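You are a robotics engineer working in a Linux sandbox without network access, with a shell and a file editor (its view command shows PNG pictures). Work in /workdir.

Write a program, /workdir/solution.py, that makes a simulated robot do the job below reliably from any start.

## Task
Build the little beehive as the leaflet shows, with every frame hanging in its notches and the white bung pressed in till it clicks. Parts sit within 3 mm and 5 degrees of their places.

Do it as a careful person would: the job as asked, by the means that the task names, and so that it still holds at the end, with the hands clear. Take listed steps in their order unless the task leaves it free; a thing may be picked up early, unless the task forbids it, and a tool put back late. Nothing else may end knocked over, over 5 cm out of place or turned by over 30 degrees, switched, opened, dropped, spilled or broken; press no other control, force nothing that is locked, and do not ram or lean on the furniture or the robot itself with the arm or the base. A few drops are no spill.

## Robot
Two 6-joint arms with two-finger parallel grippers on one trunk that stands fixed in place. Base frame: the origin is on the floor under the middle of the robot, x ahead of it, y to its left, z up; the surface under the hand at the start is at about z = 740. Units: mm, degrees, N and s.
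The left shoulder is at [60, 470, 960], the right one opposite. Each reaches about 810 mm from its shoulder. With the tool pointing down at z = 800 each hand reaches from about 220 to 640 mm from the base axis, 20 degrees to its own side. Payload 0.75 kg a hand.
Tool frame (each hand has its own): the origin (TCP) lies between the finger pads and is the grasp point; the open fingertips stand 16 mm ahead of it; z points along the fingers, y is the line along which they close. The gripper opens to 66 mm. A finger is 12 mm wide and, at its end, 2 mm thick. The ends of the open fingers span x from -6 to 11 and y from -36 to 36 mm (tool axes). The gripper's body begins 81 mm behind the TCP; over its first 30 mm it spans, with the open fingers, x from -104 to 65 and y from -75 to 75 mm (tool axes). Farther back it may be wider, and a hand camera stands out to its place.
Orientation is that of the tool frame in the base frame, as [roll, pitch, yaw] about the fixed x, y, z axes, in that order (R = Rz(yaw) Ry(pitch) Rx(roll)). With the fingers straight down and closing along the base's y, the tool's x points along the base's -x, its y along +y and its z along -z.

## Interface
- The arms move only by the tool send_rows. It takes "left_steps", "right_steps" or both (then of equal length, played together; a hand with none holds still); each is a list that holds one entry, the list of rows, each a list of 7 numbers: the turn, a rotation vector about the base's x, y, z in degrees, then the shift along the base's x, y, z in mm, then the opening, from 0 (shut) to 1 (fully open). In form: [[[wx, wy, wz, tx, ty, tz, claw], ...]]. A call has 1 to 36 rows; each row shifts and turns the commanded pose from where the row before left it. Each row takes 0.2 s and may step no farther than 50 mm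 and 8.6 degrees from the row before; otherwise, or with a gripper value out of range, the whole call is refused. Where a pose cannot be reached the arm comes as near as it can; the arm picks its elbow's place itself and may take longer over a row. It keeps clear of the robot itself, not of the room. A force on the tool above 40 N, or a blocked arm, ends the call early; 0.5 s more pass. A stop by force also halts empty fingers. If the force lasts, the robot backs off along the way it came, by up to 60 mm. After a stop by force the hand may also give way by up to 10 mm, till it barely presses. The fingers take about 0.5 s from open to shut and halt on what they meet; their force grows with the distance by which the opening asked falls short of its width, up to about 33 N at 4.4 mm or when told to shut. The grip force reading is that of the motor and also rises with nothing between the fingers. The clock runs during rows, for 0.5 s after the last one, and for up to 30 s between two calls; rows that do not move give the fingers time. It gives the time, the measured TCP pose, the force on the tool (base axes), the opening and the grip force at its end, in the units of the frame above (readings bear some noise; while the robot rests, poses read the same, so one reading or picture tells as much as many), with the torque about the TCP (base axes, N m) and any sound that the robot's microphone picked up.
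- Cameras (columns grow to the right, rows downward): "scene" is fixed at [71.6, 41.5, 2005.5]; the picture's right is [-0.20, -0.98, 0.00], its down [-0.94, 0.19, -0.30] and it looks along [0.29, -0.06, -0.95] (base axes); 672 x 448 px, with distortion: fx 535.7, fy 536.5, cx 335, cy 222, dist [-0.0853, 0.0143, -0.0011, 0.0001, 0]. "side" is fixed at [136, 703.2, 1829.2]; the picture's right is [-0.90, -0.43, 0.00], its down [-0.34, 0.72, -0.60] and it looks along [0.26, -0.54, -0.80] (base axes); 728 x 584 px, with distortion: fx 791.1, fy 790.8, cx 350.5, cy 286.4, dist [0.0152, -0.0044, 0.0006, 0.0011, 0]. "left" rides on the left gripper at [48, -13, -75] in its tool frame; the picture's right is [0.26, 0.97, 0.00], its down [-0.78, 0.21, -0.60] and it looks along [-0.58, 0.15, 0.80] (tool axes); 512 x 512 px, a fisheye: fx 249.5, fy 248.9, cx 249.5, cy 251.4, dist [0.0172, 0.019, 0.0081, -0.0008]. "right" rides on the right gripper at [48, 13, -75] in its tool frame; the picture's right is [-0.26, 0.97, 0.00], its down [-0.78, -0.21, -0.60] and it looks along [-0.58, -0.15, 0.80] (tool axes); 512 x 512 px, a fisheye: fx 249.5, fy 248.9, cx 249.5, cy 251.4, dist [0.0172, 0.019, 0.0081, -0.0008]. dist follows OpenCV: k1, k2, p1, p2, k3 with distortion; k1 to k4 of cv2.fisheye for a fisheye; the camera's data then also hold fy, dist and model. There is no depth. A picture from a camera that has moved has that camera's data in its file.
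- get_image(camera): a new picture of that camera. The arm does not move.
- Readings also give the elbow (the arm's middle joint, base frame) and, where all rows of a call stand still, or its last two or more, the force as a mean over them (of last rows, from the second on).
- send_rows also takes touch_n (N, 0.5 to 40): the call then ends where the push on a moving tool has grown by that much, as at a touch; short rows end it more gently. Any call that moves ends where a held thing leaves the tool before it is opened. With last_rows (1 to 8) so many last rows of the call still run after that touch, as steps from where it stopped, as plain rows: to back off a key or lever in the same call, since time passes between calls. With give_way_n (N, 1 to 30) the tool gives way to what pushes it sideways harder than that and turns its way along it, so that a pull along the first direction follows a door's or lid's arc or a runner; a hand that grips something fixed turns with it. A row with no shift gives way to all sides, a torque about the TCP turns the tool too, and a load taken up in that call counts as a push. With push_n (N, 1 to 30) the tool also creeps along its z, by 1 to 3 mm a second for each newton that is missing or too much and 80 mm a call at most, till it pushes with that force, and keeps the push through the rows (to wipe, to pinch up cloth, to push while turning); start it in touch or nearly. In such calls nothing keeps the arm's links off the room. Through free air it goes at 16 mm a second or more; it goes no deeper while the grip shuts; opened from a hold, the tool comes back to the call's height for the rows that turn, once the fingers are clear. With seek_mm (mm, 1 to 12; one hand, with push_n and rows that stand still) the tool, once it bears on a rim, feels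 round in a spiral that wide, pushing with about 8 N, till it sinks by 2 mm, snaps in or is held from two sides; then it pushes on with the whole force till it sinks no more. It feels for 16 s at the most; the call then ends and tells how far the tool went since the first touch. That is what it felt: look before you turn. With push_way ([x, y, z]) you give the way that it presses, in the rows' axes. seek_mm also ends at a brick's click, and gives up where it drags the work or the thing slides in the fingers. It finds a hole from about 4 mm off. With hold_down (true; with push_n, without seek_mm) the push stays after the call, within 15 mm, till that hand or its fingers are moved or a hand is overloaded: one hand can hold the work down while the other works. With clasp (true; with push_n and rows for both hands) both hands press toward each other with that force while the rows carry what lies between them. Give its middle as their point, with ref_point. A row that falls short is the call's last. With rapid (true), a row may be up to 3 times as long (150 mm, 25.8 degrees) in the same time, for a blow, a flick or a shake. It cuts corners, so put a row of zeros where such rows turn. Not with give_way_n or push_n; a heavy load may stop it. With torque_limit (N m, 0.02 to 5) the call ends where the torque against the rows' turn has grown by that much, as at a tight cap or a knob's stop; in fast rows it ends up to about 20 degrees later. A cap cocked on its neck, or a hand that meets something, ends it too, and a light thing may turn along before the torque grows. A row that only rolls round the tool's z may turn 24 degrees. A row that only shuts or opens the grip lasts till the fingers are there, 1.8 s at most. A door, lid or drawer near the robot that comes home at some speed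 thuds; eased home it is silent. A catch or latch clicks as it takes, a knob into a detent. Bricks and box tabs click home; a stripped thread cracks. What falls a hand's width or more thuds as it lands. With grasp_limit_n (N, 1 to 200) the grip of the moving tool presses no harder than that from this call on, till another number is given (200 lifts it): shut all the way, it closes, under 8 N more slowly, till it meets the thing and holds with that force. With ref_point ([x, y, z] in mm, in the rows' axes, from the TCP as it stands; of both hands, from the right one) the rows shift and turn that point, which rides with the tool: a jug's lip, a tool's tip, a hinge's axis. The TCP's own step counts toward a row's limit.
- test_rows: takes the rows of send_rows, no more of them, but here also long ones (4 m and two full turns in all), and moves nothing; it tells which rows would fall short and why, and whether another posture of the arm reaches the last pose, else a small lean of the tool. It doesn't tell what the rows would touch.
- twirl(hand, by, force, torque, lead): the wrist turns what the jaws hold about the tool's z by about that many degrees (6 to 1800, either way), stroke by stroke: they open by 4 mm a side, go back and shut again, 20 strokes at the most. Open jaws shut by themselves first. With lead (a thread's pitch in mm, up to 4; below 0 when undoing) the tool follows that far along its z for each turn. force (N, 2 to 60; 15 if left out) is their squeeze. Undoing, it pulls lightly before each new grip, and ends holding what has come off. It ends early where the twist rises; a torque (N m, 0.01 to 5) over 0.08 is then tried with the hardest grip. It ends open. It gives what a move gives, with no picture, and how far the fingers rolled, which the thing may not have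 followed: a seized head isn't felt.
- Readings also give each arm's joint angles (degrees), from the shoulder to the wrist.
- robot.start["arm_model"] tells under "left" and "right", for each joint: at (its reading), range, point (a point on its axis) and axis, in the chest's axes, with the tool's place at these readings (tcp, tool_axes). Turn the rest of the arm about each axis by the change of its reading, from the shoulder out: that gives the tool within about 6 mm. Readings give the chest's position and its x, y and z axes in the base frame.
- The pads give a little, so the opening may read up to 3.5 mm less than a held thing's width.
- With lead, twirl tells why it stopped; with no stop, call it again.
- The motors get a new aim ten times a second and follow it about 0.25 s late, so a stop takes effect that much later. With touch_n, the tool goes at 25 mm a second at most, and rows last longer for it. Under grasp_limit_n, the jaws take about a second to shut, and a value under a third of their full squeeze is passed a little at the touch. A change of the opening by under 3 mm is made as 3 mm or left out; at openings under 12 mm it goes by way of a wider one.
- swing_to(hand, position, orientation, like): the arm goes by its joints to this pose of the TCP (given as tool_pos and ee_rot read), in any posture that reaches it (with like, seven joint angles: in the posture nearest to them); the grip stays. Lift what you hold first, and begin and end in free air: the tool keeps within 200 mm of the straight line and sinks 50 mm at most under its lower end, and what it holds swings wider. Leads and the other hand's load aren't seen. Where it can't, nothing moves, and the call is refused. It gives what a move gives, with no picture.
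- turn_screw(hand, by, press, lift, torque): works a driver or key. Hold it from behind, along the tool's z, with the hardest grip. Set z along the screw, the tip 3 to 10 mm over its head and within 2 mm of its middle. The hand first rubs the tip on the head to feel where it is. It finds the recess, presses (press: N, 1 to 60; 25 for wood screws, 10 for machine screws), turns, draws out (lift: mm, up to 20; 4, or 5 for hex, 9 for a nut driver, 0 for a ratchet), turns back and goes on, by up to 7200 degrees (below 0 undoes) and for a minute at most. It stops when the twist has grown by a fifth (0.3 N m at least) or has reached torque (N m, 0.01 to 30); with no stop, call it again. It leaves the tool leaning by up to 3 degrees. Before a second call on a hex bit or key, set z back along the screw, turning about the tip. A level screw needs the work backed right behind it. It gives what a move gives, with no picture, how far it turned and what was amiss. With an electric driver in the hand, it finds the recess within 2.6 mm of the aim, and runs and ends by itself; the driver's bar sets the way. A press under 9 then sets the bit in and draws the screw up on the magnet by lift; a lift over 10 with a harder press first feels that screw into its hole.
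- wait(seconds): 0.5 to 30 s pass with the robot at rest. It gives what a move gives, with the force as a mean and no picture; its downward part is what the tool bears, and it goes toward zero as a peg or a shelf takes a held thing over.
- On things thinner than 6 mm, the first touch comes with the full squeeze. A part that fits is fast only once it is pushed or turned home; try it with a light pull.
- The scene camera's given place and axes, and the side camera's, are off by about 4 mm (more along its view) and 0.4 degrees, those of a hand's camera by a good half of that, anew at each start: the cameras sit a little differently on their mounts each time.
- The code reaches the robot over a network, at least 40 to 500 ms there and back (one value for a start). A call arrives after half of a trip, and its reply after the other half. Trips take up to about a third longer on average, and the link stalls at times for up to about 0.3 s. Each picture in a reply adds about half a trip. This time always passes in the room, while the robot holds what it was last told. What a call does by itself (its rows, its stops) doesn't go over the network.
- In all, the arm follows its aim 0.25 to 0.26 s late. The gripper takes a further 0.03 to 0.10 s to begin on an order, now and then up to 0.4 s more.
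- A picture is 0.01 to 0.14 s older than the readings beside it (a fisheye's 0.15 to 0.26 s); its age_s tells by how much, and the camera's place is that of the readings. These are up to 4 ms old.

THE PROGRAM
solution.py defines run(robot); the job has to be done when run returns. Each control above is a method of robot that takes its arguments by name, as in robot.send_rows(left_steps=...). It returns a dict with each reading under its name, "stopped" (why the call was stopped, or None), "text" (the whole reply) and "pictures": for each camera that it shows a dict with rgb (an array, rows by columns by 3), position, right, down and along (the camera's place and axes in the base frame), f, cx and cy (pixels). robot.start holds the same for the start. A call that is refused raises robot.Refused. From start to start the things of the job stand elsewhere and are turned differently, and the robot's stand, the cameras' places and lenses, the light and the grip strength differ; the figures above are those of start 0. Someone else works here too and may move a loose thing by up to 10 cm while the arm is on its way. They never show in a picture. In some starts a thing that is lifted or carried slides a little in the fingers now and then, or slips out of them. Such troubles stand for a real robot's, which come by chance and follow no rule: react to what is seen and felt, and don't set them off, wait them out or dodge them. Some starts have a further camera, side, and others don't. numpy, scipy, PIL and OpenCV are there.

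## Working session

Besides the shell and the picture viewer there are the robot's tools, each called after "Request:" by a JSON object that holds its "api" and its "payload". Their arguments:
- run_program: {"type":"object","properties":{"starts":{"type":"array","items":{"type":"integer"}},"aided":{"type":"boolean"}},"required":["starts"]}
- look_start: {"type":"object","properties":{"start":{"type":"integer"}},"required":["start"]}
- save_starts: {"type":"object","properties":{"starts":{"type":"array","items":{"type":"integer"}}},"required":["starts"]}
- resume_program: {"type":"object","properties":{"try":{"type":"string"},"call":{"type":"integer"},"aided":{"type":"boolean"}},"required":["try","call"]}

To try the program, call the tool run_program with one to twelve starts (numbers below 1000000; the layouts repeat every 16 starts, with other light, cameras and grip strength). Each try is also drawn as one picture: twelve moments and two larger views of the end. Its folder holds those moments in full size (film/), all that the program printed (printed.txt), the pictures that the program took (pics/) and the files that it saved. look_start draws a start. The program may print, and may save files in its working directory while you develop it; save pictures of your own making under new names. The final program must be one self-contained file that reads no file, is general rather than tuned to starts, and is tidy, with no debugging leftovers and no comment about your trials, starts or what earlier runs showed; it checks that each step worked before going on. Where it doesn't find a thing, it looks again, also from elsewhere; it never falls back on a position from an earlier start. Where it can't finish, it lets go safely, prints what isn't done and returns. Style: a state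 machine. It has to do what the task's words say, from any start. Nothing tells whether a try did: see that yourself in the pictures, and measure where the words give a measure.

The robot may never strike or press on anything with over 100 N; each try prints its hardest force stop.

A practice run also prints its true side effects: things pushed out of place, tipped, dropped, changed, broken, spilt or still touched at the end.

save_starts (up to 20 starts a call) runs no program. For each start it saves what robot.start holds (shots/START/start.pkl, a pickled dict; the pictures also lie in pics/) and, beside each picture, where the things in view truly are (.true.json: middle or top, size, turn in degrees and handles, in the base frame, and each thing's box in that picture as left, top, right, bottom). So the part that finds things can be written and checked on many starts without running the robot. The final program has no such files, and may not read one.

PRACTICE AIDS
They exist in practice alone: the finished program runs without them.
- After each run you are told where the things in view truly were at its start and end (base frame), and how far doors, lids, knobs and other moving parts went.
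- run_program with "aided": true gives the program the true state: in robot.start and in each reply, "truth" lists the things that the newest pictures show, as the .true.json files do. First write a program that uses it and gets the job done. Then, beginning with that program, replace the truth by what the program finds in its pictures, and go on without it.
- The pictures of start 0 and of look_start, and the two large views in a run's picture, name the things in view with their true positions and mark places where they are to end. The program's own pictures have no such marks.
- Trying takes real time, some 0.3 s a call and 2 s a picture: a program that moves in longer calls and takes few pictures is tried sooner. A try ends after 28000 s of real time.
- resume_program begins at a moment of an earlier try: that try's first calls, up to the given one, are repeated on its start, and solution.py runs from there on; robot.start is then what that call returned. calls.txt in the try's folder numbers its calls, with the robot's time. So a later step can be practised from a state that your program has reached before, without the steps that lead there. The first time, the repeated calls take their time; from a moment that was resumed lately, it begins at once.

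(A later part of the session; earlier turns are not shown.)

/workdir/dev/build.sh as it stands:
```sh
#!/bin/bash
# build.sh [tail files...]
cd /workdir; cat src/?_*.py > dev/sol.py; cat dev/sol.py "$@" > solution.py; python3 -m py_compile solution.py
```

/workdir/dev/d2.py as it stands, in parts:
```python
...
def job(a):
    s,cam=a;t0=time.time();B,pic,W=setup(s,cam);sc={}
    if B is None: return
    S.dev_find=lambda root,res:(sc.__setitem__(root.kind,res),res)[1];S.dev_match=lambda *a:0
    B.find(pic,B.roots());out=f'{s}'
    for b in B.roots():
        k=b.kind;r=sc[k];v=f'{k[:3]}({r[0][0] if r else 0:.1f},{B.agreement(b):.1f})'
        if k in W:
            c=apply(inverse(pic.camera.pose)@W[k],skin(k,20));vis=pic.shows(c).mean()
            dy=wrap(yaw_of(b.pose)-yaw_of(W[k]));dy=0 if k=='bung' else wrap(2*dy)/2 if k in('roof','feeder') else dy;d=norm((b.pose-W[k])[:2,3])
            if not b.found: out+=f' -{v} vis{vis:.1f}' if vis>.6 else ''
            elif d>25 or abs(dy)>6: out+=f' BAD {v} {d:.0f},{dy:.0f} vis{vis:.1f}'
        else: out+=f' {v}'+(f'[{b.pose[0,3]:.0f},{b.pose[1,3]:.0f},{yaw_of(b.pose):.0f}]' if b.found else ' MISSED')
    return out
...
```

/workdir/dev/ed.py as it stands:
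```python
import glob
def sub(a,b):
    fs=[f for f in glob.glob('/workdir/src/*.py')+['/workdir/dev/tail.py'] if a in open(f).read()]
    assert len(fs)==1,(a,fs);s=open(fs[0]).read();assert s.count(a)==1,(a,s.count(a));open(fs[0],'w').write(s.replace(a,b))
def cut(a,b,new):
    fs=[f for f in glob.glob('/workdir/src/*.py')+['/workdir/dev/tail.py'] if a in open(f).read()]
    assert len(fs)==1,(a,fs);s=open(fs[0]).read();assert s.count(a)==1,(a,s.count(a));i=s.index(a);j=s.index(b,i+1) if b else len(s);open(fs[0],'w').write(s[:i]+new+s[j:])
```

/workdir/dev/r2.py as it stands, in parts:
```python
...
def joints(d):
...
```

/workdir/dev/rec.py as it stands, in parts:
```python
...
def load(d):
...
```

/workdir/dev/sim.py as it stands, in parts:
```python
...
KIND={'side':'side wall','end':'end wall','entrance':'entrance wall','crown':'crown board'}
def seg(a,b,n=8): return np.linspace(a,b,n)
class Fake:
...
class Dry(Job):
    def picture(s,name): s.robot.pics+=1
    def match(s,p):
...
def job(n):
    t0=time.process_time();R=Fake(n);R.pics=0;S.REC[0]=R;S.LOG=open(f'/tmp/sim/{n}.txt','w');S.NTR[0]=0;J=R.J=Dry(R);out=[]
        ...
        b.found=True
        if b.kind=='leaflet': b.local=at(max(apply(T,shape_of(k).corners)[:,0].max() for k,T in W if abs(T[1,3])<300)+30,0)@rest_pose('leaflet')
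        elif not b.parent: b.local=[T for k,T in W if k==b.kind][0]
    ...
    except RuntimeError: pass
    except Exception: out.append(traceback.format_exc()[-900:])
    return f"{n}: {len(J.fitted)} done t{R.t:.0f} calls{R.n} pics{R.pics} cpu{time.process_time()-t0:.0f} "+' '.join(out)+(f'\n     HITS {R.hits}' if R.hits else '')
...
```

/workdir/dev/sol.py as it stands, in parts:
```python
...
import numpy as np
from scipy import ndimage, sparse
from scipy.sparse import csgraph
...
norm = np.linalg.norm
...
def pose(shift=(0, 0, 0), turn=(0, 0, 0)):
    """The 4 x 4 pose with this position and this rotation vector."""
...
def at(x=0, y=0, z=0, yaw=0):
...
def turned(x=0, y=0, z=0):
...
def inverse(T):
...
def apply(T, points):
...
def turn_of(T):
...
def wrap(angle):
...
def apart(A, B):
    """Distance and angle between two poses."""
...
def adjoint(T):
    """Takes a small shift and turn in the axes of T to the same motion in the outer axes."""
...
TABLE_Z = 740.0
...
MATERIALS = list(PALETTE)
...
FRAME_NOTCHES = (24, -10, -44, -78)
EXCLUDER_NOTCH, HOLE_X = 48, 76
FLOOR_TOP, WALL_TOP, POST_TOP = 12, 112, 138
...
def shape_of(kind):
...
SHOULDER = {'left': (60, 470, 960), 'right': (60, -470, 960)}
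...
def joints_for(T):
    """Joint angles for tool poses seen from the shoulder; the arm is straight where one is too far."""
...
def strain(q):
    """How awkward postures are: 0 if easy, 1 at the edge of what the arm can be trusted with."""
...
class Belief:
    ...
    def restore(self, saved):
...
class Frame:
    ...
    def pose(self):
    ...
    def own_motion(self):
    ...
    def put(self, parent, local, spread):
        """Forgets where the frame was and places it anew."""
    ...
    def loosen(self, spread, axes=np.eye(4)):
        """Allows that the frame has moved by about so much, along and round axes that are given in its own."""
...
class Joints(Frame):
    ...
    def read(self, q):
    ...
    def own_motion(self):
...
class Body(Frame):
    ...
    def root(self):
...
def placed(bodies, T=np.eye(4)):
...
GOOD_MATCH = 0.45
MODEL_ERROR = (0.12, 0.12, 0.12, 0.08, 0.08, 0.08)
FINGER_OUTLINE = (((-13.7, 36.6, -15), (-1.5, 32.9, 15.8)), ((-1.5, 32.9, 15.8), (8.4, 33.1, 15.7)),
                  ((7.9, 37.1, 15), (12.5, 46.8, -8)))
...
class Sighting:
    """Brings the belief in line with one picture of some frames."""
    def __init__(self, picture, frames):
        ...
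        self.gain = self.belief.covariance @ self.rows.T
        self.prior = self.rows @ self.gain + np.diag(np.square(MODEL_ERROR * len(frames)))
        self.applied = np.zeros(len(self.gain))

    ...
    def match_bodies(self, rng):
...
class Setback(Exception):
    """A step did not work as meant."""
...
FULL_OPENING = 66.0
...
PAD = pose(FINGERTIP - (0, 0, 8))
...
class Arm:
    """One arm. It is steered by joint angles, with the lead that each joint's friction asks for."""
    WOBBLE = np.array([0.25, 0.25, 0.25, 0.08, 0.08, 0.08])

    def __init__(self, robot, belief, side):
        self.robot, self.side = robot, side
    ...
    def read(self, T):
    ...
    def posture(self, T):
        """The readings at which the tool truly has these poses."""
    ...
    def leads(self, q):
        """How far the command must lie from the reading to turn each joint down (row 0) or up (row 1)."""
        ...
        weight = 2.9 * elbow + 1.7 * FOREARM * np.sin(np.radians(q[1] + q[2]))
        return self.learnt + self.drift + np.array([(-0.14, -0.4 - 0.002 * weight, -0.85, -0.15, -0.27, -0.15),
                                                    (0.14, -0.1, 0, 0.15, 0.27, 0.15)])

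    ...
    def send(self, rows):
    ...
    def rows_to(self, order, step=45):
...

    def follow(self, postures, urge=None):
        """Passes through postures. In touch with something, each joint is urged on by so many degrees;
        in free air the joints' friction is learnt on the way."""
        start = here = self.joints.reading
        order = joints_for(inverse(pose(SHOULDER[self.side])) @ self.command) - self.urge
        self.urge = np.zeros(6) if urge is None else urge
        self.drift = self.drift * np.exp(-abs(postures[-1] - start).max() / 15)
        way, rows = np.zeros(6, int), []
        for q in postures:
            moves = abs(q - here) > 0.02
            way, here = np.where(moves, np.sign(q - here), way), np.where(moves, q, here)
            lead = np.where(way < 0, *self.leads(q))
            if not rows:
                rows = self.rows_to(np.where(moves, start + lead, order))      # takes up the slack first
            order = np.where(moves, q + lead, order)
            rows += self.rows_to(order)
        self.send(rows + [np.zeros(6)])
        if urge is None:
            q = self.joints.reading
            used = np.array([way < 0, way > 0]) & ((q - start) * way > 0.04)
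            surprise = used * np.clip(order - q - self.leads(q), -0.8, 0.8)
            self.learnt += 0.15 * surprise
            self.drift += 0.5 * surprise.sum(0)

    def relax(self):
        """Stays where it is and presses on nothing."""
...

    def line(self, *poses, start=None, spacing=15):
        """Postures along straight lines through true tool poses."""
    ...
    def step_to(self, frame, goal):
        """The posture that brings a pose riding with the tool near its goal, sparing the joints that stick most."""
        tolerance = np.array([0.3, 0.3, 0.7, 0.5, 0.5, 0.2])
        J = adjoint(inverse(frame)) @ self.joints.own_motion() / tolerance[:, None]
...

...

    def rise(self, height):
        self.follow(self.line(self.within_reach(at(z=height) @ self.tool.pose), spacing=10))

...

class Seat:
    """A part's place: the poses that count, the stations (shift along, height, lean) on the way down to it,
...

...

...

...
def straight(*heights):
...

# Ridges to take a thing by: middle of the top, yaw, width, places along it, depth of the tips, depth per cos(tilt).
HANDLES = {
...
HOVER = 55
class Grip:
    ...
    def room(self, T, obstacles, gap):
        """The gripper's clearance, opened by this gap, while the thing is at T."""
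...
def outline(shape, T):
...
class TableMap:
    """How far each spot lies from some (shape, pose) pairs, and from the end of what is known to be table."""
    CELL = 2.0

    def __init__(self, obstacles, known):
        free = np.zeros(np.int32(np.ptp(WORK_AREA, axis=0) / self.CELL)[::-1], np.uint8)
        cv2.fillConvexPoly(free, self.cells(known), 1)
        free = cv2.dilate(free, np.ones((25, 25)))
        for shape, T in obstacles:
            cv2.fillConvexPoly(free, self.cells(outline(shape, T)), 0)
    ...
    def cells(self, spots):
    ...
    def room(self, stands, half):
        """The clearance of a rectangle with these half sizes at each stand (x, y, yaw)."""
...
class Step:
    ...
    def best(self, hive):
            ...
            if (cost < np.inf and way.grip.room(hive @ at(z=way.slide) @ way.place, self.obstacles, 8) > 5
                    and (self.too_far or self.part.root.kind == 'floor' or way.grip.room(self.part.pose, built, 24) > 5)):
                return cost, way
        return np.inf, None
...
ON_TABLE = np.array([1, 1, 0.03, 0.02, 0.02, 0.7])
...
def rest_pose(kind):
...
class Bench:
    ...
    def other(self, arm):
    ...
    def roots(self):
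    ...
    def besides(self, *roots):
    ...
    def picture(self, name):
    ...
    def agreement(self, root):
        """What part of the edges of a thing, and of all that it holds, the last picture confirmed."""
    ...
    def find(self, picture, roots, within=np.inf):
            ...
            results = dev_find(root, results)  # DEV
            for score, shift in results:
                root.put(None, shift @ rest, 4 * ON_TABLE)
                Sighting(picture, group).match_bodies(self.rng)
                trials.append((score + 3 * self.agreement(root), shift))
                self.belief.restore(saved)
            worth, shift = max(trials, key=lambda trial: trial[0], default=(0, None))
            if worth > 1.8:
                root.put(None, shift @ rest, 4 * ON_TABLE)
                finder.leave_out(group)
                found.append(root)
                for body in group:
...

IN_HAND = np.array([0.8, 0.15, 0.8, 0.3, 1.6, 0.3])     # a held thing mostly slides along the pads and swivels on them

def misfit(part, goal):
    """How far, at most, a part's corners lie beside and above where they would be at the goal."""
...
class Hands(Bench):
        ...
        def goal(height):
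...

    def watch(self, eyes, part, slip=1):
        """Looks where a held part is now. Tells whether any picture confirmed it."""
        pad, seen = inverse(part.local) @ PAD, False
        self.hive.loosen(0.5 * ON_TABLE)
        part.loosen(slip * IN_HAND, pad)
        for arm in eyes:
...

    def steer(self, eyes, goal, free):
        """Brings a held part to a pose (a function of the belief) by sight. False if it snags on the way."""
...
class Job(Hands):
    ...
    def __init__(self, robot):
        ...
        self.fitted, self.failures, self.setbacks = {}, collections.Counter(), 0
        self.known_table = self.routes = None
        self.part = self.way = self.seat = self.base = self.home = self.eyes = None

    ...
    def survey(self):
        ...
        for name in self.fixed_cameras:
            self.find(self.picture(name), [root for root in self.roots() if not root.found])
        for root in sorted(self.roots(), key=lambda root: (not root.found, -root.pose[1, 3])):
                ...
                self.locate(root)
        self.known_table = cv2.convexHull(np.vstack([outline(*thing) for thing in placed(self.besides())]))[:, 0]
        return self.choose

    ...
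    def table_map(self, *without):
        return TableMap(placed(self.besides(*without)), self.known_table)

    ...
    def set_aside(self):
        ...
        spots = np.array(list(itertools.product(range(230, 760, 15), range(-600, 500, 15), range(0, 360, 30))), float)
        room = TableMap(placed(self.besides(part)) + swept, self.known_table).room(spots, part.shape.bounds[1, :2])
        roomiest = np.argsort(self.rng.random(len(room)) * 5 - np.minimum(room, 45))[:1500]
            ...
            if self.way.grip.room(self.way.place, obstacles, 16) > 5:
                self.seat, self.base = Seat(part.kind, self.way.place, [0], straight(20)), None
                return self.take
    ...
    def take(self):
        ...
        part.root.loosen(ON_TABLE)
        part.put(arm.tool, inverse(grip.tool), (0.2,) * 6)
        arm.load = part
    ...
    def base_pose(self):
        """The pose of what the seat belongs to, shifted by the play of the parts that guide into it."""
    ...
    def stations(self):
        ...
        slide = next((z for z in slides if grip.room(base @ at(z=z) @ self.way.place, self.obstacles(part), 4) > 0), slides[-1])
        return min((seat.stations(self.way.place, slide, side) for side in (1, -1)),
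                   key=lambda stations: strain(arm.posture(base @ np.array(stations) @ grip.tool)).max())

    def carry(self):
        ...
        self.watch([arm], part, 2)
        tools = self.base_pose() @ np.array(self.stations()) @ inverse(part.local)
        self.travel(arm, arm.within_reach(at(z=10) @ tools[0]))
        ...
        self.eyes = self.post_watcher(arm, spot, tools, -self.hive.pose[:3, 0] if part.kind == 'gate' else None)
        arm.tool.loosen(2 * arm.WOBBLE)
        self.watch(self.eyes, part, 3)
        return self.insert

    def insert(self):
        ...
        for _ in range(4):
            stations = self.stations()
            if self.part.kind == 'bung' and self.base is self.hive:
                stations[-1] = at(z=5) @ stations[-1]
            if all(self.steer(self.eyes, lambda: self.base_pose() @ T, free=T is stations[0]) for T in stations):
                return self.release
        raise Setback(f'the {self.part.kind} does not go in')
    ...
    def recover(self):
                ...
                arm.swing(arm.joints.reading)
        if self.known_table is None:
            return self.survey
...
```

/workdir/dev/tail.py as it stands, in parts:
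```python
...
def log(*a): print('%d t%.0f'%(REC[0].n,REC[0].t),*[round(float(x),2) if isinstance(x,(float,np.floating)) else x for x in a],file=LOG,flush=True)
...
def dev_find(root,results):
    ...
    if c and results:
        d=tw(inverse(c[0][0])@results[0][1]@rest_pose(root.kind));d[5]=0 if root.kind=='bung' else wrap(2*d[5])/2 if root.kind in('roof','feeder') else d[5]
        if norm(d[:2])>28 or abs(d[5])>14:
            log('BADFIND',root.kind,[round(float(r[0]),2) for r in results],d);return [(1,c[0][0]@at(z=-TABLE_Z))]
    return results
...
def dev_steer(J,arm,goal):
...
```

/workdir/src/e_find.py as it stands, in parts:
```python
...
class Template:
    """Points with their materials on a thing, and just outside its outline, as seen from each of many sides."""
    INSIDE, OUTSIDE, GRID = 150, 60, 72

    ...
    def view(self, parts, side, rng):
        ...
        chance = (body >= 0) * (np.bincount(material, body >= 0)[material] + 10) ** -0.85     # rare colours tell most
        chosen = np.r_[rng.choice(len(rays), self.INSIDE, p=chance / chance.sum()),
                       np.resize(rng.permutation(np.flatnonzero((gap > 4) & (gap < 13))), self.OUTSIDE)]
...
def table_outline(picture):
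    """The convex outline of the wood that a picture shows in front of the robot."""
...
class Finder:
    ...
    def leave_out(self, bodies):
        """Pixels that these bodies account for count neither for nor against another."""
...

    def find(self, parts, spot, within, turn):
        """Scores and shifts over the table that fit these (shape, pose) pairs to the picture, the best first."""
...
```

View /workdir/dev/a.png

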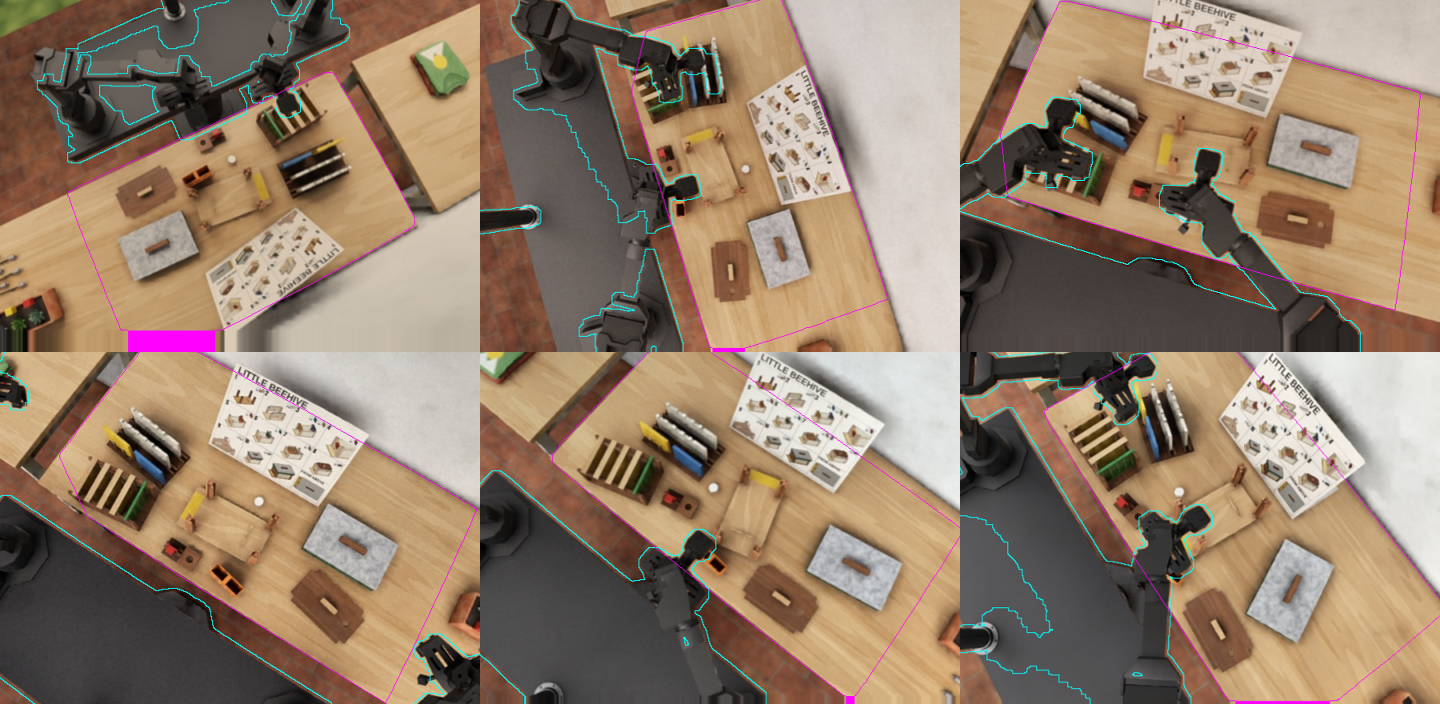

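```bash
cd /workdir/dev && export OMP_NUM_THREADS=1 OPENBLAS_NUM_THREADS=1; python3 - <<'E'
from ed import *
sub("""        chosen = np.r_[rng""","""        chance[np.isin(material, [MATERIALS.index('lime'), MATERIALS.index('pine')])] /= 3
        chosen = np.r_[rng""")
sub("INSIDE, OUTSIDE, GRID = 150, 60, 72","INSIDE, OUTSIDE, GRID = 140, 90, 80")
cut("    def find(self, parts, spot","\n\n# ---" if 0 else None,'''    def climb(self, template, guesses, count, steps):
        """Improves the best few of some guesses that differ from each other."""
        guesses = guesses[np.argsort(-self.score(template, guesses))]
        scale, peaks = np.array([1, 1, np.degrees(1 / template.radius)]), []
        while len(guesses) and len(peaks) < count:
            best, off = guesses[:1], guesses - guesses[0]
            guesses = guesses[(norm(off[:, :2], axis=1) > 20) | (abs(wrap(off[:, 2])) > 40 * scale[2])]
            for step in steps:
                near = np.vstack([best, self.rng.choice(best, 60) + self.rng.normal(0, step, (60, 3)) * scale])
                best = near[np.argsort(-self.score(template, near))[:5]]
            peaks.append(best[0])
        return np.array(peaks)

    def find(self, parts, spot, within, turn):
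        """Scores and shifts over the table that fit these (shape, pose) pairs to the picture."""
        template = Template(parts, self.rng)
        guesses = self.guesses(template, 5000, spot, within, turn)
        if not len(guesses):
            return []
        guesses = self.climb(template, self.climb(template, guesses, 25, (20, 12, 7)), 5, (10, 6, 4, 2.5, 1.5))
        scores = self.score(template, guesses)
        return [(score, at(x, y, 0, yaw) @ at(*-template.middle[:2]))
                for score, (x, y, yaw) in zip(scores, guesses) if score > max(0.3, scores.max() - 0.6)]
''')
sub("c[0][0])@results[0][1]@","c[0][0])@max(results,key=lambda r:r[0])[1]@")
sub("if root.kind in('roof','feeder') else","if root.kind in('roof','feeder','crown board') else")
sub("log('BADFIND',root.kind,[round(float(r[0]),2) for r in results],d);return [(1,c[0][0]@at(z=-TABLE_Z))]","log('BADFIND',root.kind,[round(float(r[0]),2) for r in results],d)")
E
sed -i 's/{r\[0\]\[0\] if r else 0:.1f}/{max([x[0] for x in r]+[0]):.1f}/; s/elif d>25 or abs(dy)>6:/elif (d>25 or abs(dy)>6) and vis>.5:/' d2.py
./build.sh dev/tail.py; time python3 d2.py scene 010_start4 010_start13 009_start6 009_start9 $(seq 0 31) | paste - - -; python3 d2.py side $(seq 0 31) | paste - - -
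```

```text
010_start4 lea(1.0,0.7)[695,-181,-8]	010_start13 lea(1.1,1.0)[694,-20,0]	009_start6 lea(1.3,0.3)[693,95,8]
009_start9 lea(1.2,0.7)[746,90,13]	0 lea(1.3,1.0)[740,-158,-8]	1 lea(1.3,0.6)[729,10,-4] BAD cro(1.1,0.5) 40,1 vis0.8
2 lea(1.6,1.0)[720,-5,4]	3 lea(1.4,1.0)[683,-54,9]	4 lea(1.0,0.7)[695,-178,-8]
5 lea(1.2,0.5)[705,-40,-2]	6 lea(1.3,0.2)[685,90,11]	7 lea(1.1,0.7)[801,-69,3]
8 lea(1.1,0.6)[730,-60,1]	9 lea(1.3,1.0)[750,90,9]	10 lea(1.4,0.7)[750,89,-1]
11 lea(1.3,0.9)[726,-57,16]	12 lea(0.9,0.8)[740,-118,12]	13 lea(1.2,1.0)[692,-21,1]
14 lea(1.2,1.0)[721,-48,2]	15 lea(1.2,0.6)[760,-19,-1]	16 lea(1.3,1.0)[739,-156,-8]
17 lea(1.0,1.0)[755,6,-3] BAD bun(1.4,0.5) 679,0 vis0.5	18 lea(1.0,1.0)[731,-20,8]	19 lea(1.1,1.0)[671,-56,10]
20 lea(1.0,0.5)[682,-130,-5]	21 lea(1.2,1.0)[720,-52,-1]	22 lea(1.5,0.7)[737,98,2]
23 lea(1.0,0.6)[816,-110,3] -cro(0.8,0.0) vis0.8	24 lea(1.4,1.0)[730,-100,3]	25 lea(1.1,0.7)[736,67,5]
26 lea(1.3,0.9)[741,78,-7]	27 lea(1.1,1.0)[726,-65,16]	28 lea(1.3,0.1)[712,-86,13]
29 lea(1.2,1.0)[693,-16,0]	30 lea(1.0,0.9)[729,-50,-1]	31 lea(1.2,1.0)[755,10,-2]
0 lea(1.3,1.0)[739,-152,-8]	1 lea(1.2,0.6)[748,30,-3]	2 lea(1.0,0.7)[735,-27,7]
3 lea(1.0,0.9)[679,-55,9]	4 lea(1.3,0.0) MISSED	5 lea(1.0,0.3)[713,-72,7]
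6 lea(1.0,0.4)[743,29,4]	7 lea(1.0,0.5)[806,-124,1]	8 lea(1.1,0.2)[703,-102,9]
9 lea(1.2,0.0) MISSED -cro(0.8,0.0) vis0.8	10 lea(1.2,0.5)[973,-290,-0] BAD bun(1.8,0.5) 481,0 vis0.7	11 lea(1.0,0.2)[711,-90,23]
12 lea(0.8,0.7)[728,-120,10] BAD bun(1.5,0.5) 457,0 vis1.0	13 lea(1.4,0.9)[688,-38,0] BAD blo(1.7,0.3) 7,22 vis1.0	14 lea(1.2,1.0)[724,-45,0]
15 lea(1.1,0.0) MISSED	16 lea(0.9,0.0)[955,-517,2]	17 lea(0.8,0.6)[762,55,-4] BAD blo(0.9,0.4) 11,8 vis0.7
18 lea(0.9,0.1)[710,-57,14]	19 lea(1.1,0.6)[681,-90,8]	20 lea(1.0,0.7)[687,-123,-7] BAD rac(0.8,0.5) 39,-0 vis0.5
21 lea(1.0,0.0) MISSED BAD bun(1.4,0.3) 660,0 vis1.0	22 lea(1.0,0.5)[726,57,1]	23 lea(1.0,0.3)[799,-40,4]
24 lea(0.8,0.8)[721,-91,3]	25 lea(1.0,0.8)[740,91,8] -blo(0.7,0.0) vis1.0	26 lea(0.9,0.3)[777,257,-9] BAD bun(1.6,0.5) 446,0 vis1.0
27 lea(1.1,0.2)[736,-103,20]	28 lea(1.3,0.6)[732,-144,4]	29 lea(0.9,0.6)[689,6,-2] -cro(0.6,0.0) vis0.7
30 lea(1.0,0.0) MISSED	31 lea(1.1,0.4)[754,103,2]	
real	2m19.891s
user	4m16.391s
sys	0m13.681s
```

```bash
cd /workdir/dev && export OMP_NUM_THREADS=1 OPENBLAS_NUM_THREADS=1; python3 - <<'E'
from ed import *
cut("            for score, shift in results:","                finder.leave_out(group)","""            for score, shift in results:
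                root.put(None, shift @ rest, 4 * ON_TABLE)
                root.loosen(np.r_[np.ptp(root.shape.bounds, axis=0)[:2] / 25, 0, 0, 0, 0])
                Sighting(picture, group).match_bodies(self.rng)
                trials.append((score + 3 * self.agreement(root), root.local))
                self.belief.restore(saved)
            worth, place = max(trials, key=lambda trial: trial[0], default=(0, None))
            if worth > 1.8:
                root.put(None, place, 4 * ON_TABLE)
""")
E
./build.sh dev/tail.py; time python3 d2.py scene 010_start4 010_start13 009_start6 009_start9 $(seq 0 31) | paste - - - -
```

```text
010_start4 lea(1.0,0.9)[699,-123,-7]	010_start13 lea(1.1,1.0)[694,-22,0]	009_start6 lea(1.3,0.6)[699,114,1]	009_start9 lea(1.2,0.9)[750,91,7]
0 lea(1.3,1.0)[741,-156,-8]	1 lea(1.3,1.0)[742,10,-4]	2 lea(1.6,1.0)[721,-3,4]	3 lea(1.4,1.0)[683,-54,9]
4 lea(1.0,0.8)[699,-123,-7]	5 lea(1.2,1.0)[718,-39,-1]	6 lea(1.3,0.7)[715,95,6]	7 lea(1.1,0.9)[804,-63,1]
8 lea(1.1,1.0)[732,-91,2]	9 lea(1.3,1.0)[749,89,9]	10 lea(1.4,0.7)[752,87,-4]	11 lea(1.3,0.9)[727,-57,16]
12 lea(0.9,0.8)[742,-120,12]	13 lea(1.2,1.0)[692,-24,1]	14 lea(1.2,1.0)[722,-50,1]	15 lea(1.2,1.0)[761,17,-2]
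16 lea(1.3,1.0)[741,-154,-8]	17 lea(1.0,0.9)[756,4,-3] BAD bun(1.4,0.5) 683,0 vis0.5	18 lea(1.0,1.0)[732,-22,7]	19 lea(1.1,1.0)[673,-59,10]
20 lea(1.0,0.7)[689,-119,-14]	21 lea(1.2,1.0)[721,-54,-1]	22 lea(1.5,0.7)[740,94,2]	23 lea(1.0,1.0)[815,-72,3] -cro(0.8,0.0) vis0.8
24 lea(1.4,1.0)[732,-99,3]	25 lea(1.1,0.9)[746,70,8]	26 lea(1.3,0.9)[742,76,-7]	27 lea(1.1,1.0)[726,-63,16]
28 lea(1.3,0.7)[729,-110,-4]	29 lea(1.2,1.0)[694,-17,0]	30 lea(1.0,0.9)[729,-50,-1]	31 lea(1.2,1.0)[757,13,-2]
real	2m2.293s
user	3m45.219s
sys	0m12.804s
```

```bash
cd /workdir/dev && export OMP_NUM_THREADS=1 OPENBLAS_NUM_THREADS=1; python3 r2.py 010_start13 56 140 | sed 's/  */ /g' | cut -c1-135
```

```text
58 4 do [-0.16 0.06 1.67 0.73 -1.35] dq [-0.15 0.16 1.68 0.54 -1.51] lead [-0.15 -0.48 -0.29 -0.12 -0.00] 
59 3 do [-0.02 -2.78 -0.74 -0.39 0.43] dq [-0.10 0.12 -0.49 -0.12 0.36] lead [-0.07 -3.38 -0.54 -0.39 0.06] 
60 3 do [ 0.27 0.08 0.53 0.00 -0.31] dq [ 0.03 -0.10 -0.02 -0.02 -0.09] lead [ 0.17 -3.20 0.00 -0.37 -0.17] creep [-0.02 0.01 0.00]
63 3 do [-0.03 -0.16 0.01 0.49 0.00] dq [ 0.02 -0.04 -0.13 0.47 0.22] lead [ 0.12 -3.31 0.14 -0.35 -0.38] 
64 3 do [-0.24 -0.09 -0.05 -0.39 -0.00] dq [-0.06 0.01 -0.06 -0.00 0.09] lead [-0.07 -3.42 0.15 -0.74 -0.48] 
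65 3 do [ 0.25 0.02 -0.02 0.01 0.02] dq [-0.01 -0.11 0.07 -0.13 -0.26] lead [ 0.19 -3.29 0.06 -0.59 -0.20] creep [ 0.02 -0.07 0.03]
68 3 do [ 0.04 -0.09 0.25 -0.39 -0.17] dq [ 0.00 -0.01 -0.06 0.02 0.05] lead [ 0.23 -3.37 0.37 -1.00 -0.42] creep [ 0.02 -0.06 0.09]
71 4 do [-0.00 3.16 2.02 -0.51 -1.87] dq [ 0.04 0.09 2.47 -0.80 -2.26] lead [ 0.19 -0.30 -0.09 -0.70 -0.03] 
72 3 do [ 0.00 0.01 -0.58 -0.02 0.31] dq [ 0.10 0.17 -0.00 -0.37 0.12] lead [ 0.09 -0.46 -0.66 -0.36 0.16] 
73 3 do [-0.27 0.01 -0.01 0.24 0.01] dq [-0.01 0.01 -0.02 0.01 0.00] lead [-0.17 -0.46 -0.65 -0.12 0.17] creep [-0.03 0.02 -0.06]
76 3 do [-0.36 0.26 -0.78 1.86 0.47] dq [-0.35 0.11 -0.38 1.81 0.25] lead [-0.17 -0.30 -1.06 -0.07 0.39] creep [ 0.02 0.04 -0.06]
79 3 do [-0.00 0.12 -0.27 0.17 0.15] dq [-0.07 0.19 -0.23 0.20 0.16] lead [-0.10 -0.37 -1.10 -0.10 0.39] 
80 3 do [ 0.13 -0.00 -0.07 0.03 0.05] dq [-0.00 0.20 -0.33 0.35 0.24] lead [ 0.04 -0.58 -0.83 -0.42 0.20] 
81 3 do [-0.00 -2.58 -0.00 0.06 -0.21] dq [-0.01 -0.11 0.13 -0.20 -0.14] lead [ 0.04 -3.05 -0.97 -0.17 0.12] creep [ 0.01 0.01 0.01]
84 3 do [-0.03 -0.00 -0.13 0.05 0.00] dq [ 0.00 -0.03 -0.14 0.36 -0.06] lead [ 0.01 -3.02 -0.95 -0.48 0.18] 
85 3 do [-0.01 2.75 -0.05 0.04 0.29] dq [-0.04 0.44 -0.59 0.05 0.44] lead [ 0.04 -0.70 -0.42 -0.50 0.03] 
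86 3 do [-0.00 -2.58 0.35 0.07 -0.15] dq [-0.03 -0.07 0.10 0.22 -0.02] lead [ 0.07 -3.21 -0.17 -0.64 -0.09] creep [ 0.01 0.01 -0.02]
89 5 do [ 0.25 -0.78 -1.70 -0.59 1.53] dq [ 0.22 -0.96 -0.86 -0.96 1.07] lead [ 0.11 -3.03 -1.00 -0.27 0.37] 
90 3 do [-0.24 2.68 -0.15 0.28 0.08] dq [-0.00 0.05 -0.23 0.15 0.20] lead [-0.12 -0.40 -0.93 -0.15 0.25] 
91 3 do [-0.00 0.03 -0.13 -0.24 0.04] dq [-0.06 0.01 -0.02 -0.02 0.03] lead [-0.07 -0.38 -1.05 -0.37 0.26] creep [ 0.01 0.03 0.01]
94 4 do [ 0.44 0.25 3.20 -1.50 -2.44] dq [ 0.25 0.22 2.51 -1.73 -2.19] lead [ 0.12 -0.34 -0.36 -0.14 0.02] creep [-0.01 0.03 -0.11]
97 3 do [-0.51 0.23 -1.19 1.42 0.60] dq [-0.22 0.41 -0.81 1.38 0.44] lead [-0.17 -0.51 -0.74 -0.09 0.17] creep [-0.01 -0.01 -0.00]
100 3 do [ 0.00 -2.50 0.00 0.22 0.00] dq [-0.10 -0.08 0.11 0.37 -0.14] lead [-0.07 -2.93 -0.85 -0.24 0.31] 
101 3 do [ 0.12 -0.00 -0.38 0.00 0.22] dq [-0.02 -0.01 -0.38 0.16 0.16] lead [ 0.07 -2.92 -0.85 -0.40 0.36] 
102 3 do [-0.00 2.72 0.54 0.04 0.07] dq [ 0.04 0.08 0.11 0.18 0.18] lead [ 0.02 -0.29 -0.42 -0.54 0.26] creep [-0.01 0.02 -0.05]
105 3 do [-0.29 -0.00 -0.78 0.33 -0.28] dq [-0.14 0.19 -0.21 0.25 -0.01] lead [-0.13 -0.47 -0.99 -0.47 -0.02] 
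106 3 do [ 0.21 -2.59 0.58 0.03 0.04] dq [-0.03 -0.00 -0.11 -0.07 0.04] lead [ 0.11 -3.06 -0.30 -0.37 -0.01] 
107 3 do [-0.00 0.02 -0.02 0.01 0.02] dq [-0.01 -0.02 -0.01 0.06 -0.14] lead [ 0.11 -3.02 -0.31 -0.42 0.15] creep [ 0.04 0.00 0.01]
110 3 do [ 0.29 -0.15 0.72 -0.27 -0.17] dq [ 0.22 -0.06 0.33 -0.25 -0.03] lead [ 0.19 -3.11 0.08 -0.44 0.00] 
111 3 do [ 0.00 -0.03 0.09 -0.03 -0.06] dq [ 0.05 0.03 -0.02 -0.05 0.12] lead [ 0.14 -3.17 0.19 -0.42 -0.18] 
112 3 do [ 0.00 0.01 -0.00 0.01 0.01] dq [-0.01 -0.10 0.21 -0.02 -0.12] lead [ 0.15 -3.06 -0.02 -0.40 -0.05] creep [ 0.00 0.04 -0.04]
115 4 do [-0.67 3.36 -0.02 1.32 -0.57] dq [-0.32 0.72 0.17 0.66 -0.34] lead [-0.20 -0.42 -0.21 0.26 -0.28] 
116 3 do [ 0.21 -2.64 -0.09 -0.19 0.07] dq [-0.11 -0.06 0.21 0.23 -0.26] lead [ 0.12 -3.00 -0.51 -0.17 0.05] 
117 3 do [-0.00 -0.03 0.00 -0.01 -0.05] dq [-0.02 0.01 -0.08 0.13 0.11] lead [ 0.14 -3.03 -0.43 -0.30 -0.10] creep [ 0.01 0.05 -0.03]
120 3 do [ 0.00 0.02 -0.01 0.21 0.00] dq [-0.04 -0.05 0.08 0.14 -0.12] lead [ 0.19 -2.96 -0.52 -0.23 0.02] 
121 3 do [-0.00 -0.01 -0.60 -0.01 0.38] dq [ 0.03 -0.00 -0.08 0.03 0.05] lead [ 0.16 -2.98 -1.05 -0.27 0.35] 
122 3 do [-0.00 0.01 0.00 0.01 0.00] dq [ 0.03 0.09 -0.39 0.18 0.31] lead [ 0.13 -3.06 -0.66 -0.44 0.04] creep [-0.03 -0.02 0.01]
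125 3 do [ 0.14 -0.03 0.68 -0.21 -0.30] dq [ 0.20 -0.14 0.46 -0.65 -0.31] lead [ 0.06 -2.95 -0.43 -0.01 0.05] 
126 3 do [ 0.01 -0.06 0.14 -0.07 -0.10] dq [-0.11 -0.13 0.22 0.20 -0.10] lead [ 0.18 -2.88 -0.51 -0.28 0.05] 
127 3 do [-0.00 -0.03 -0.57 -0.02 -0.05] dq [-0.03 -0.03 -0.03 0.20 -0.13] lead [ 0.21 -2.88 -1.05 -0.50 0.13] creep [ 0.03 0.05 -0.07]
130 5 do [-0.94 4.42 1.31 1.69 -1.88] dq [-0.70 1.99 0.15 1.52 -1.54] lead [-0.03 -0.45 0.11 -0.33 -0.21] 
131 3 do [ 0.20 -2.62 -0.19 -0.15 0.14] dq [ 0.04 -0.11 0.16 -0.21 -0.11] lead [ 0.13 -2.97 -0.24 -0.27 0.05] 
132 3 do [ 0.00 -0.02 0.05 -0.02 0.00] dq [ 0.01 0.11 -0.22 -0.03 0.23] lead [ 0.13 -3.10 0.04 -0.26 -0.18] creep [-0.03 -0.08 0.17]
135 8 do [-0.09 5.45 3.60 -1.69 -4.95] dq [-0.06 2.58 3.97 -1.90 -5.22] lead [ 0.09 -0.23 -0.34 -0.05 0.09] 
136 3 do [-0.00 -2.71 0.00 0.02 0.38] dq [-0.02 0.03 -0.01 0.29 0.27] lead [ 0.10 -2.97 -0.32 -0.33 0.20] 
137 3 do [-0.00 0.01 -0.00 0.02 -0.32] dq [ 0.01 -0.01 0.02 -0.20 -0.21] lead [ 0.10 -2.95 -0.35 -0.11 0.08] creep [ 0.01 -0.03 0.01]
140 4 do [-0.05 3.68 0.96 -0.26 -1.46] dq [-0.03 0.89 1.09 -0.56 -1.64] lead [ 0.08 -0.16 -0.48 0.19 0.26] creep [ 0.02 0.05 -0.08]
```

```bash
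cd /workdir/dev && export OMP_NUM_THREADS=1 OPENBLAS_NUM_THREADS=1; python3 - <<'E'
from ed import *
# sight: range error
sub("""        self.prior = self.rows @ self.gain + np.diag(np.square(MODEL_ERROR * len(frames)))
""","""        ranges = [np.r_[RANGE_ERROR * (inverse(f.pose) @ picture.camera.pose)[:3, 3], 0, 0, 0] for f in frames]
        self.prior = self.rows @ self.gain + linalg.block_diag(*(np.diag(MODEL_ERROR) ** 2 + np.outer(r, r) for r in ranges))
""")
sub("MODEL_ERROR = (0.12, 0.12, 0.12, 0.08, 0.08, 0.08)\n","MODEL_ERROR, RANGE_ERROR = (0.12, 0.12, 0.12, 0.08, 0.08, 0.08), 0.003\n")
sub("from scipy import ndimage, sparse","from scipy import linalg, ndimage, sparse")
# servo
sub("""(-0.14, -0.4 - 0.002 * weight, -0.85, -0.15, -0.27, -0.15),
                                                    (0.14, -0.1, 0, 0.15, 0.27, 0.15)])""","""(-0.14, -0.4 - 0.002 * weight, -0.85, -0.07, -0.18, -0.07),
                                                    (0.14, -0.1, 0, 0.07, 0.18, 0.07)])""")
cut("    def follow(self","    def relax",'''    def follow(self, postures, urge=None):
        """Passes through postures and comes to rest softly. In touch with something, each joint is urged on
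        by so many degrees; in free air the joints' friction is learnt on the way."""
        start = here = self.joints.reading
        order = joints_for(inverse(pose(SHOULDER[self.side])) @ self.command) - self.urge
        self.urge = np.zeros(6) if urge is None else urge
        self.drift = self.drift * np.exp(-abs(postures[-1] - start).max() / 15)
        before, last = [start, *postures][-2:]
        way, rows = np.zeros(6, int), []
        for q in (*postures[:-1], 0.7 * last + 0.3 * before, last):
            moves = abs(q - here) > 0.01
            way, here = np.where(moves, np.sign(q - here), way), np.where(moves, q, here)
            lead = np.where(way < 0, *self.leads(q))
            if not rows:
                rows = self.rows_to(np.where(moves, start + lead, order))      # takes up the slack first
            order = np.where(moves, q + lead, order)
            rows += self.rows_to(order)
        hold = order + self.STICKY * abs(way) * 0.6 * (self.leads(last).mean(0) - lead)
        self.send(rows + [np.zeros(6)] * 2 + self.rows_to(order if self.urge.any() else hold))
        surprise = np.clip(order - self.joints.reading - lead, -0.8, 0.8) * abs(way)
        if urge is None:
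            self.learnt += 0.12 * surprise * np.array([way < 0, way > 0])
            self.drift += 0.5 * surprise

''')
sub("""    WOBBLE = np.array([0.25, 0.25, 0.25, 0.08, 0.08, 0.08])
""","""    WOBBLE = np.array([0.25, 0.25, 0.25, 0.08, 0.08, 0.08])
    STICKY = np.array([0, 1, 1, 0, 0, 0])
""")
cut("        tolerance = np.array([0.3, 0.3, 0.7","    def rise(",'''        tolerance = np.array([0.4, 0.4, 1.0, 0.6, 0.6, 0.25])
        miss, options = inverse(frame) @ goal, []
        miss = np.r_[miss[:3, 3], turn_of(miss)] / tolerance
        for shoulder, elbow in itertools.product((0, 1), repeat=2):
            J = adjoint(inverse(frame)) @ self.joints.own_motion() / tolerance[:, None] * (1, shoulder, elbow, 1, 1, 1)
            step = np.linalg.solve(J.T @ J + 0.1 * np.eye(6), J.T @ miss)
            options.append((norm(miss - J @ step) ** 2 + 1.5 * shoulder + 0.8 * elbow, step))
        return self.joints.reading + min(options, key=lambda option: option[0])[1]

    def guide(self, local, goal, free=True, insist=False, within=0.6):
        """Moves an upright frame that rides with the tool straight to a goal. Insisting adds to the last push."""
        for attempt in range(4 if free else 1):
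            frame = self.tool.pose @ local
            (distance, angle), miss = apart(frame, goal), (goal - frame)[:3, 3]
            if attempt and norm(miss / (within, within, 2.5)) < 1 and angle < 1:
                return
            path = self.line(goal @ inverse(local), spacing=8) if distance + 3 * angle > 8 else [self.step_to(frame, goal)]
            if strain(np.array(path)).max() > 1.18:
                raise Setback(f'the {self.side} arm is at the end of its reach')
            self.follow(path, None if free else self.urge + insist * (path[-1] - self.joints.reading))

''')
# stations with tolerances
cut("class Seat:","# Ridges to take a thing by",'''Station = collections.namedtuple('Station', 'height within along lean free', defaults=(0, 0, False))


class Seat:
    """A part's place: the poses that count, the stations on the way down to it, how far the part may slide
    home by itself, and the kind of part whose play moves the place."""

    def __init__(self, kind, place, yaws, approach, slide=0, guide=None):
        self.kind, self.poses = kind, [place @ turned(z=yaw) for yaw in yaws]
        self.approach, self.above, self.slide, self.guide = approach, approach[0].height, slide, guide

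    def stations(self, place, slide, side=1):
        """The stations down to where the part is let go, with its poses; a leaning part leads with one side's corner."""
        first, side = self.poses[0], side if self.approach[0].lean else 1
        return [(s, first @ at(side * s.along, 0, s.height) @ turned(y=side * s.lean) @ inverse(first) @ place)
                for s in [s for s in self.approach if s.height > slide + 4] + [Station(slide, 2.5)]]

    @functools.cached_property
    def hive(self):
        """What stands before this part goes in."""
        return [(shape_of('floor'), np.eye(4))] + [(shape_of(s.kind), s.poses[0]) for s in LEAFLET[:LEAFLET.index(self)]]


def in_air(height, within, along=0, lean=0):
    return Station(height, within, along, lean, True)


def corner_first(lean):
    """One corner enters its groove, is moved to the groove's back, and the other corner follows."""
    return [in_air(140, 1.0, -2.5, lean), in_air(127.5, 1.8, -2, lean), in_air(125.5, 1.0, 0.6, lean),
            Station(112, 2.5, 0.5, 0.6 * lean), Station(88, 2.5), Station(45, 2.5)]


EITHER = (0, 180)
LEAFLET = [
    Seat('side wall', at(0, 62, FLOOR_TOP), [0], corner_first(3.5), slide=40),
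    Seat('side wall', at(0, -62, FLOOR_TOP), [0], corner_first(3.5), slide=40),
    Seat('end wall', at(107, 0, FLOOR_TOP, -90), EITHER, corner_first(5.5), slide=40),
    Seat('entrance wall', at(-107, 0, FLOOR_TOP, -90), [0], corner_first(5.5), slide=40),
    Seat('gate', at(-114.7, 0, FLOOR_TOP, -90), [0], [in_air(112, 1.0), in_air(75, 1.5), in_air(41, 0.7), Station(28, 2.5)],
         slide=12, guide='entrance wall'),
    Seat('feeder', at(77, 0, FLOOR_TOP), EITHER, [in_air(140, 2, -5), in_air(106, 1.2, -5), in_air(70, 2, -2), in_air(11, 0.8)],
         slide=3),
    Seat('excluder', at(EXCLUDER_NOTCH, 0, WALL_TOP), EITHER, [in_air(106, 1.0), in_air(70, 1.8), in_air(13, 0.7)],
         slide=4, guide='side wall'),
    *(Seat('frame', at(x, 0, WALL_TOP), EITHER, [in_air(98, 1.8), in_air(50, 2.5), in_air(13, 0.7)], slide=4, guide='side wall')
      for x in FRAME_NOTCHES),
    Seat('crown board', at(z=WALL_TOP), [0], [in_air(45, 2), in_air(31, 0.9), Station(17, 2.5)]),
    Seat('bung', at(HOLE_X, 0, WALL_TOP - 2), range(0, 360, 30), [in_air(40, 2), in_air(13, 0.6)], guide='crown board'),
    Seat('roof', at(z=WALL_TOP), EITHER, [in_air(48, 2.5), in_air(32, 1.3), Station(17, 3)]),
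]

''')
sub("[0], straight(20)), None","[0], [in_air(20, 3)]), None")
sub("IN_HAND = np.array([0.8, 0.15, 0.8, 0.3, 1.6, 0.3])     # a held thing mostly slides along the pads and swivels on them","IN_HAND = np.array([0.8, 0.02, 0.8, 0.04, 1.6, 0.04])     # a held thing slides along the pads and swivels on them")
sub("part.put(arm.tool, inverse(grip.tool), (0.2,) * 6)","part.put(arm.tool, inverse(grip.tool), (0.05,) * 6)\n        part.loosen((0, 0.3, 0, 0.5, 0, 0.5), grip.tool @ PAD)")
sub("""    def watch(self, eyes, part, slip=1):
        \"\"\"Looks where a held part is now. Tells whether any picture confirmed it.\"\"\"
        pad, seen = inverse(part.local) @ PAD, False
        self.hive.loosen(0.5 * ON_TABLE)
""","""    def watch(self, eyes, part, slip=1):
        \"\"\"Looks where a held part is now. Tells whether any picture confirmed it.\"\"\"
        pad, seen = inverse(part.local) @ PAD, False
""")
cut("    def steer(self",None,'''    def steer(self, eyes, goal, station):
        """Brings a held part to a pose (a function of the belief) by sight. False if it snags on the way."""
        arm = eyes[-1]
        part, grasp, high = arm.load, arm.load.local, 0
        for _ in range(4):
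            arm.guide(part.local, goal(), station.free, insist=high > 2, within=0.6 * station.within)
            self.hive.loosen((0.15 if station.free else 0.6) * ON_TABLE)
            if not self.watch(eyes, part, 0.5 if station.free else 1):
                return False
            aside, high = misfit(part, goal())
            dev_steer(self, arm, goal())  # DEV
            if aside < station.within and high < 2:
                return True
            if high > 3 and misfit(part, arm.tool.pose @ grasp)[1] > 2.5:
                return False
        return aside < station.within + 1 and high < 3
''')
sub("""        return min((seat.stations(self.way.place, slide, side) for side in (1, -1)),
                   key=lambda stations: strain(arm.posture(base @ np.array(stations) @ grip.tool)).max())""","""        if part.kind == 'bung' and self.base is self.hive:
            slide = 5
        return min((seat.stations(self.way.place, slide, side) for side in (1, -1)),
                   key=lambda stations: max(strain(arm.posture(base @ T @ grip.tool)) for _, T in stations))""")
sub("tools = self.base_pose() @ np.array(self.stations()) @ inverse(part.local)","tools = [self.base_pose() @ T @ inverse(part.local) for _, T in self.stations()]")
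sub("        arm.tool.loosen(2 * arm.WOBBLE)\n","        arm.tool.loosen(2 * arm.WOBBLE)\n        self.hive.loosen(ON_TABLE)\n")
cut("            stations = self.stations()\n            if self.part.kind == 'bung'","                return self.release","""            if all(self.steer(self.eyes, lambda: self.base_pose() @ T, station) for station, T in self.stations()):
""")
# table map from the seen outline
sub("""        self.known_table = cv2.convexHull(np.vstack([outline(*thing) for thing in placed(self.besides())]))[:, 0]
""","""        self.surveyed = True
""")
sub("        self.known_table = self.routes = None\n","        self.surveyed, self.routes = False, None\n")
sub("return TableMap(placed(self.besides(*without)), self.known_table)","return TableMap(placed(self.besides(*without)), self.table)")
sub("+ swept, self.known_table)","+ swept, self.table)")
sub("if self.known_table is None:","if not self.surveyed:")
sub("        free = cv2.dilate(free, np.ones((25, 25)))\n","        free = cv2.dilate(free, np.ones((11, 11)))\n")
sub("How far each spot lies from some (shape, pose) pairs, and from the end of what is known to be table.","How far each spot lies from some (shape, pose) pairs, and from just beyond the table's edge.")
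sub("def __init__(self, obstacles, known):","def __init__(self, obstacles, table):")
sub("self.cells(known)","self.cells(table)")
sub("""            self.find(self.picture(name), [root for root in self.roots() if not root.found])""","""            picture = self.picture(name)
            if name == 'scene':
                self.table = table_outline(picture)
            self.find(picture, [root for root in self.roots() if not root.found])""")
sub("""or way.grip.room(self.part.pose, built, 24) > 5)):""","""or way.grip.room(self.part.pose, built, 24) > 5
                         and way.grip.room(at(z=HOVER) @ self.part.pose, built, FULL_OPENING) > 5)):""")
E
python3 - <<'E'
s=open('/workdir/dev/sim.py').read()
s=s.replace("b.local=at(max(apply(T,shape_of(k).corners)[:,0].max() for k,T in W if abs(T[1,3])<300)+30,0)@rest_pose('leaflet')","b.local=at(*LEAF[n%16][:2],0,LEAF[n%16][2])@rest_pose('leaflet')")
s=s.replace("def seg(","LEAF=[(741,-156,-8),(742,10,-4),(721,-3,4),(683,-54,9),(699,-123,-7),(718,-39,-1),(712,110,2),(804,-63,1),(732,-91,2),(749,89,9),(752,87,-6),(727,-57,16),(742,-120,12),(692,-24,1),(722,-50,1),(761,17,-2)]\ndef seg(")
open('/workdir/dev/sim.py','w').write(s)
E
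./build.sh dev/tail.py; python3 sim.py 0 4 13 9
```

```text
0: 0 done t0 calls2 pics1 cpu1 Traceback (most recent call last):
  File "/workdir/dev/sim.py", line 66, in job
    try: J.run()
         ~~~~~^^
  File "/workdir/solution.py", line 1738, in run
    state = state()
  File "/workdir/solution.py", line 1759, in survey
    self.table = table_outline(picture)
                 ~~~~~~~~~~~~~^^^^^^^^^
  File "/workdir/solution.py", line 736, in table_outline
    wood = np.uint8(likeness()[MATERIALS.index('table'), colour_bin(picture.logs)] > 0.3)
                                                                    ^^^^^^^^^^^^
AttributeError: 'NoneType' object has no attribute 'logs'

4: 0 done t0 calls2 pics1 cpu1 Traceback (most recent call last):
  File "/workdir/dev/sim.py", line 66, in job
    try: J.run()
         ~~~~~^^
  File "/workdir/solution.py", line 1738, in run
    state = state()
  File "/workdir/solution.py", line 1759, in survey
    self.table = table_outline(picture)
                 ~~~~~~~~~~~~~^^^^^^^^^
  File "/workdir/solution.py", line 736, in table_outline
    wood = np.uint8(likeness()[MATERIALS.index('table'), colour_bin(picture.logs)] > 0.3)
                                                                    ^^^^^^^^^^^^
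AttributeError: 'NoneType' object has no attribute 'logs'

13: 0 done t0 calls2 pics1 cpu0 Traceback (most recent call last):
  File "/workdir/dev/sim.py", line 66, in job
    try: J.run()
         ~~~~~^^
  File "/workdir/solution.py", line 1738, in run
    state = state()
  File "/workdir/solution.py", line 1759, in survey
    self.table = table_outline(picture)
                 ~~~~~~~~~~~~~^^^^^^^^^
  File "/workdir/solution.py", line 736, in table_outline
    wood = np.uint8(likeness()[MATERIALS.index('table'), colour_bin(picture.logs)] > 0.3)
                                                                    ^^^^^^^^^^^^
AttributeError: 'NoneType' object has no attribute 'logs'

9: 0 done t0 calls2 pics1 cpu0 Traceback (most recent call last):
  File "/workdir/dev/sim.py", line 66, in job
    try: J.run()
         ~~~~~^^
  File "/workdir/solution.py", line 1738, in run
    state = state()
  File "/workdir/solution.py", line 1759, in survey
    self.table = table_outline(picture)
                 ~~~~~~~~~~~~~^^^^^^^^^
  File "/workdir/solution.py", line 736, in table_outline
    wood = np.uint8(likeness()[MATERIALS.index('table'), colour_bin(picture.logs)] > 0.3)
                                                                    ^^^^^^^^^^^^
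AttributeError: 'NoneType' object has no attribute 'logs'
```

```bash
cd /workdir/dev && export OMP_NUM_THREADS=1 OPENBLAS_NUM_THREADS=1; sed -i "s/    def picture(s,name): s.robot.pics+=1/    def picture(s,name):\n        s.robot.pics+=1\n        if not s.surveyed: return Picture(s.robot.start['pictures'][name],s.cameras[name])/; s/traceback.format_exc()\[-900:\]/traceback.format_exc()[-350:]/" sim.py; python3 sim.py 0 4
```

```text
0: 14 done t882 calls312 pics299 cpu67 SET_ASIDE bunL20 (-20,100,142) sidL40v30 sidL50v30 SET_ASIDE feeR10 (-110,-50,60) endL40v20 entL40v20 gatR20 feeR30 excL30 fraL30 fraL30 fraL30 fraL40 croR10 bunL40 rooR10
     HITS {'take:bung:hand-end wall': -5, 'press:bung:hand-bung': -6}
4: 14 done t749 calls275 pics258 cpu53 (-40,70,0) sidL40v30 (-10,-30,-22) sidL20 endL40v30 entL20 gatL20 feeR20 excL30 fraL20 fraL20 fraL20 fraL10 croR20 bunL40 rooR10
     HITS {'take:gate:hand-floor': -2, 'press:bung:hand-bung': -6}
```

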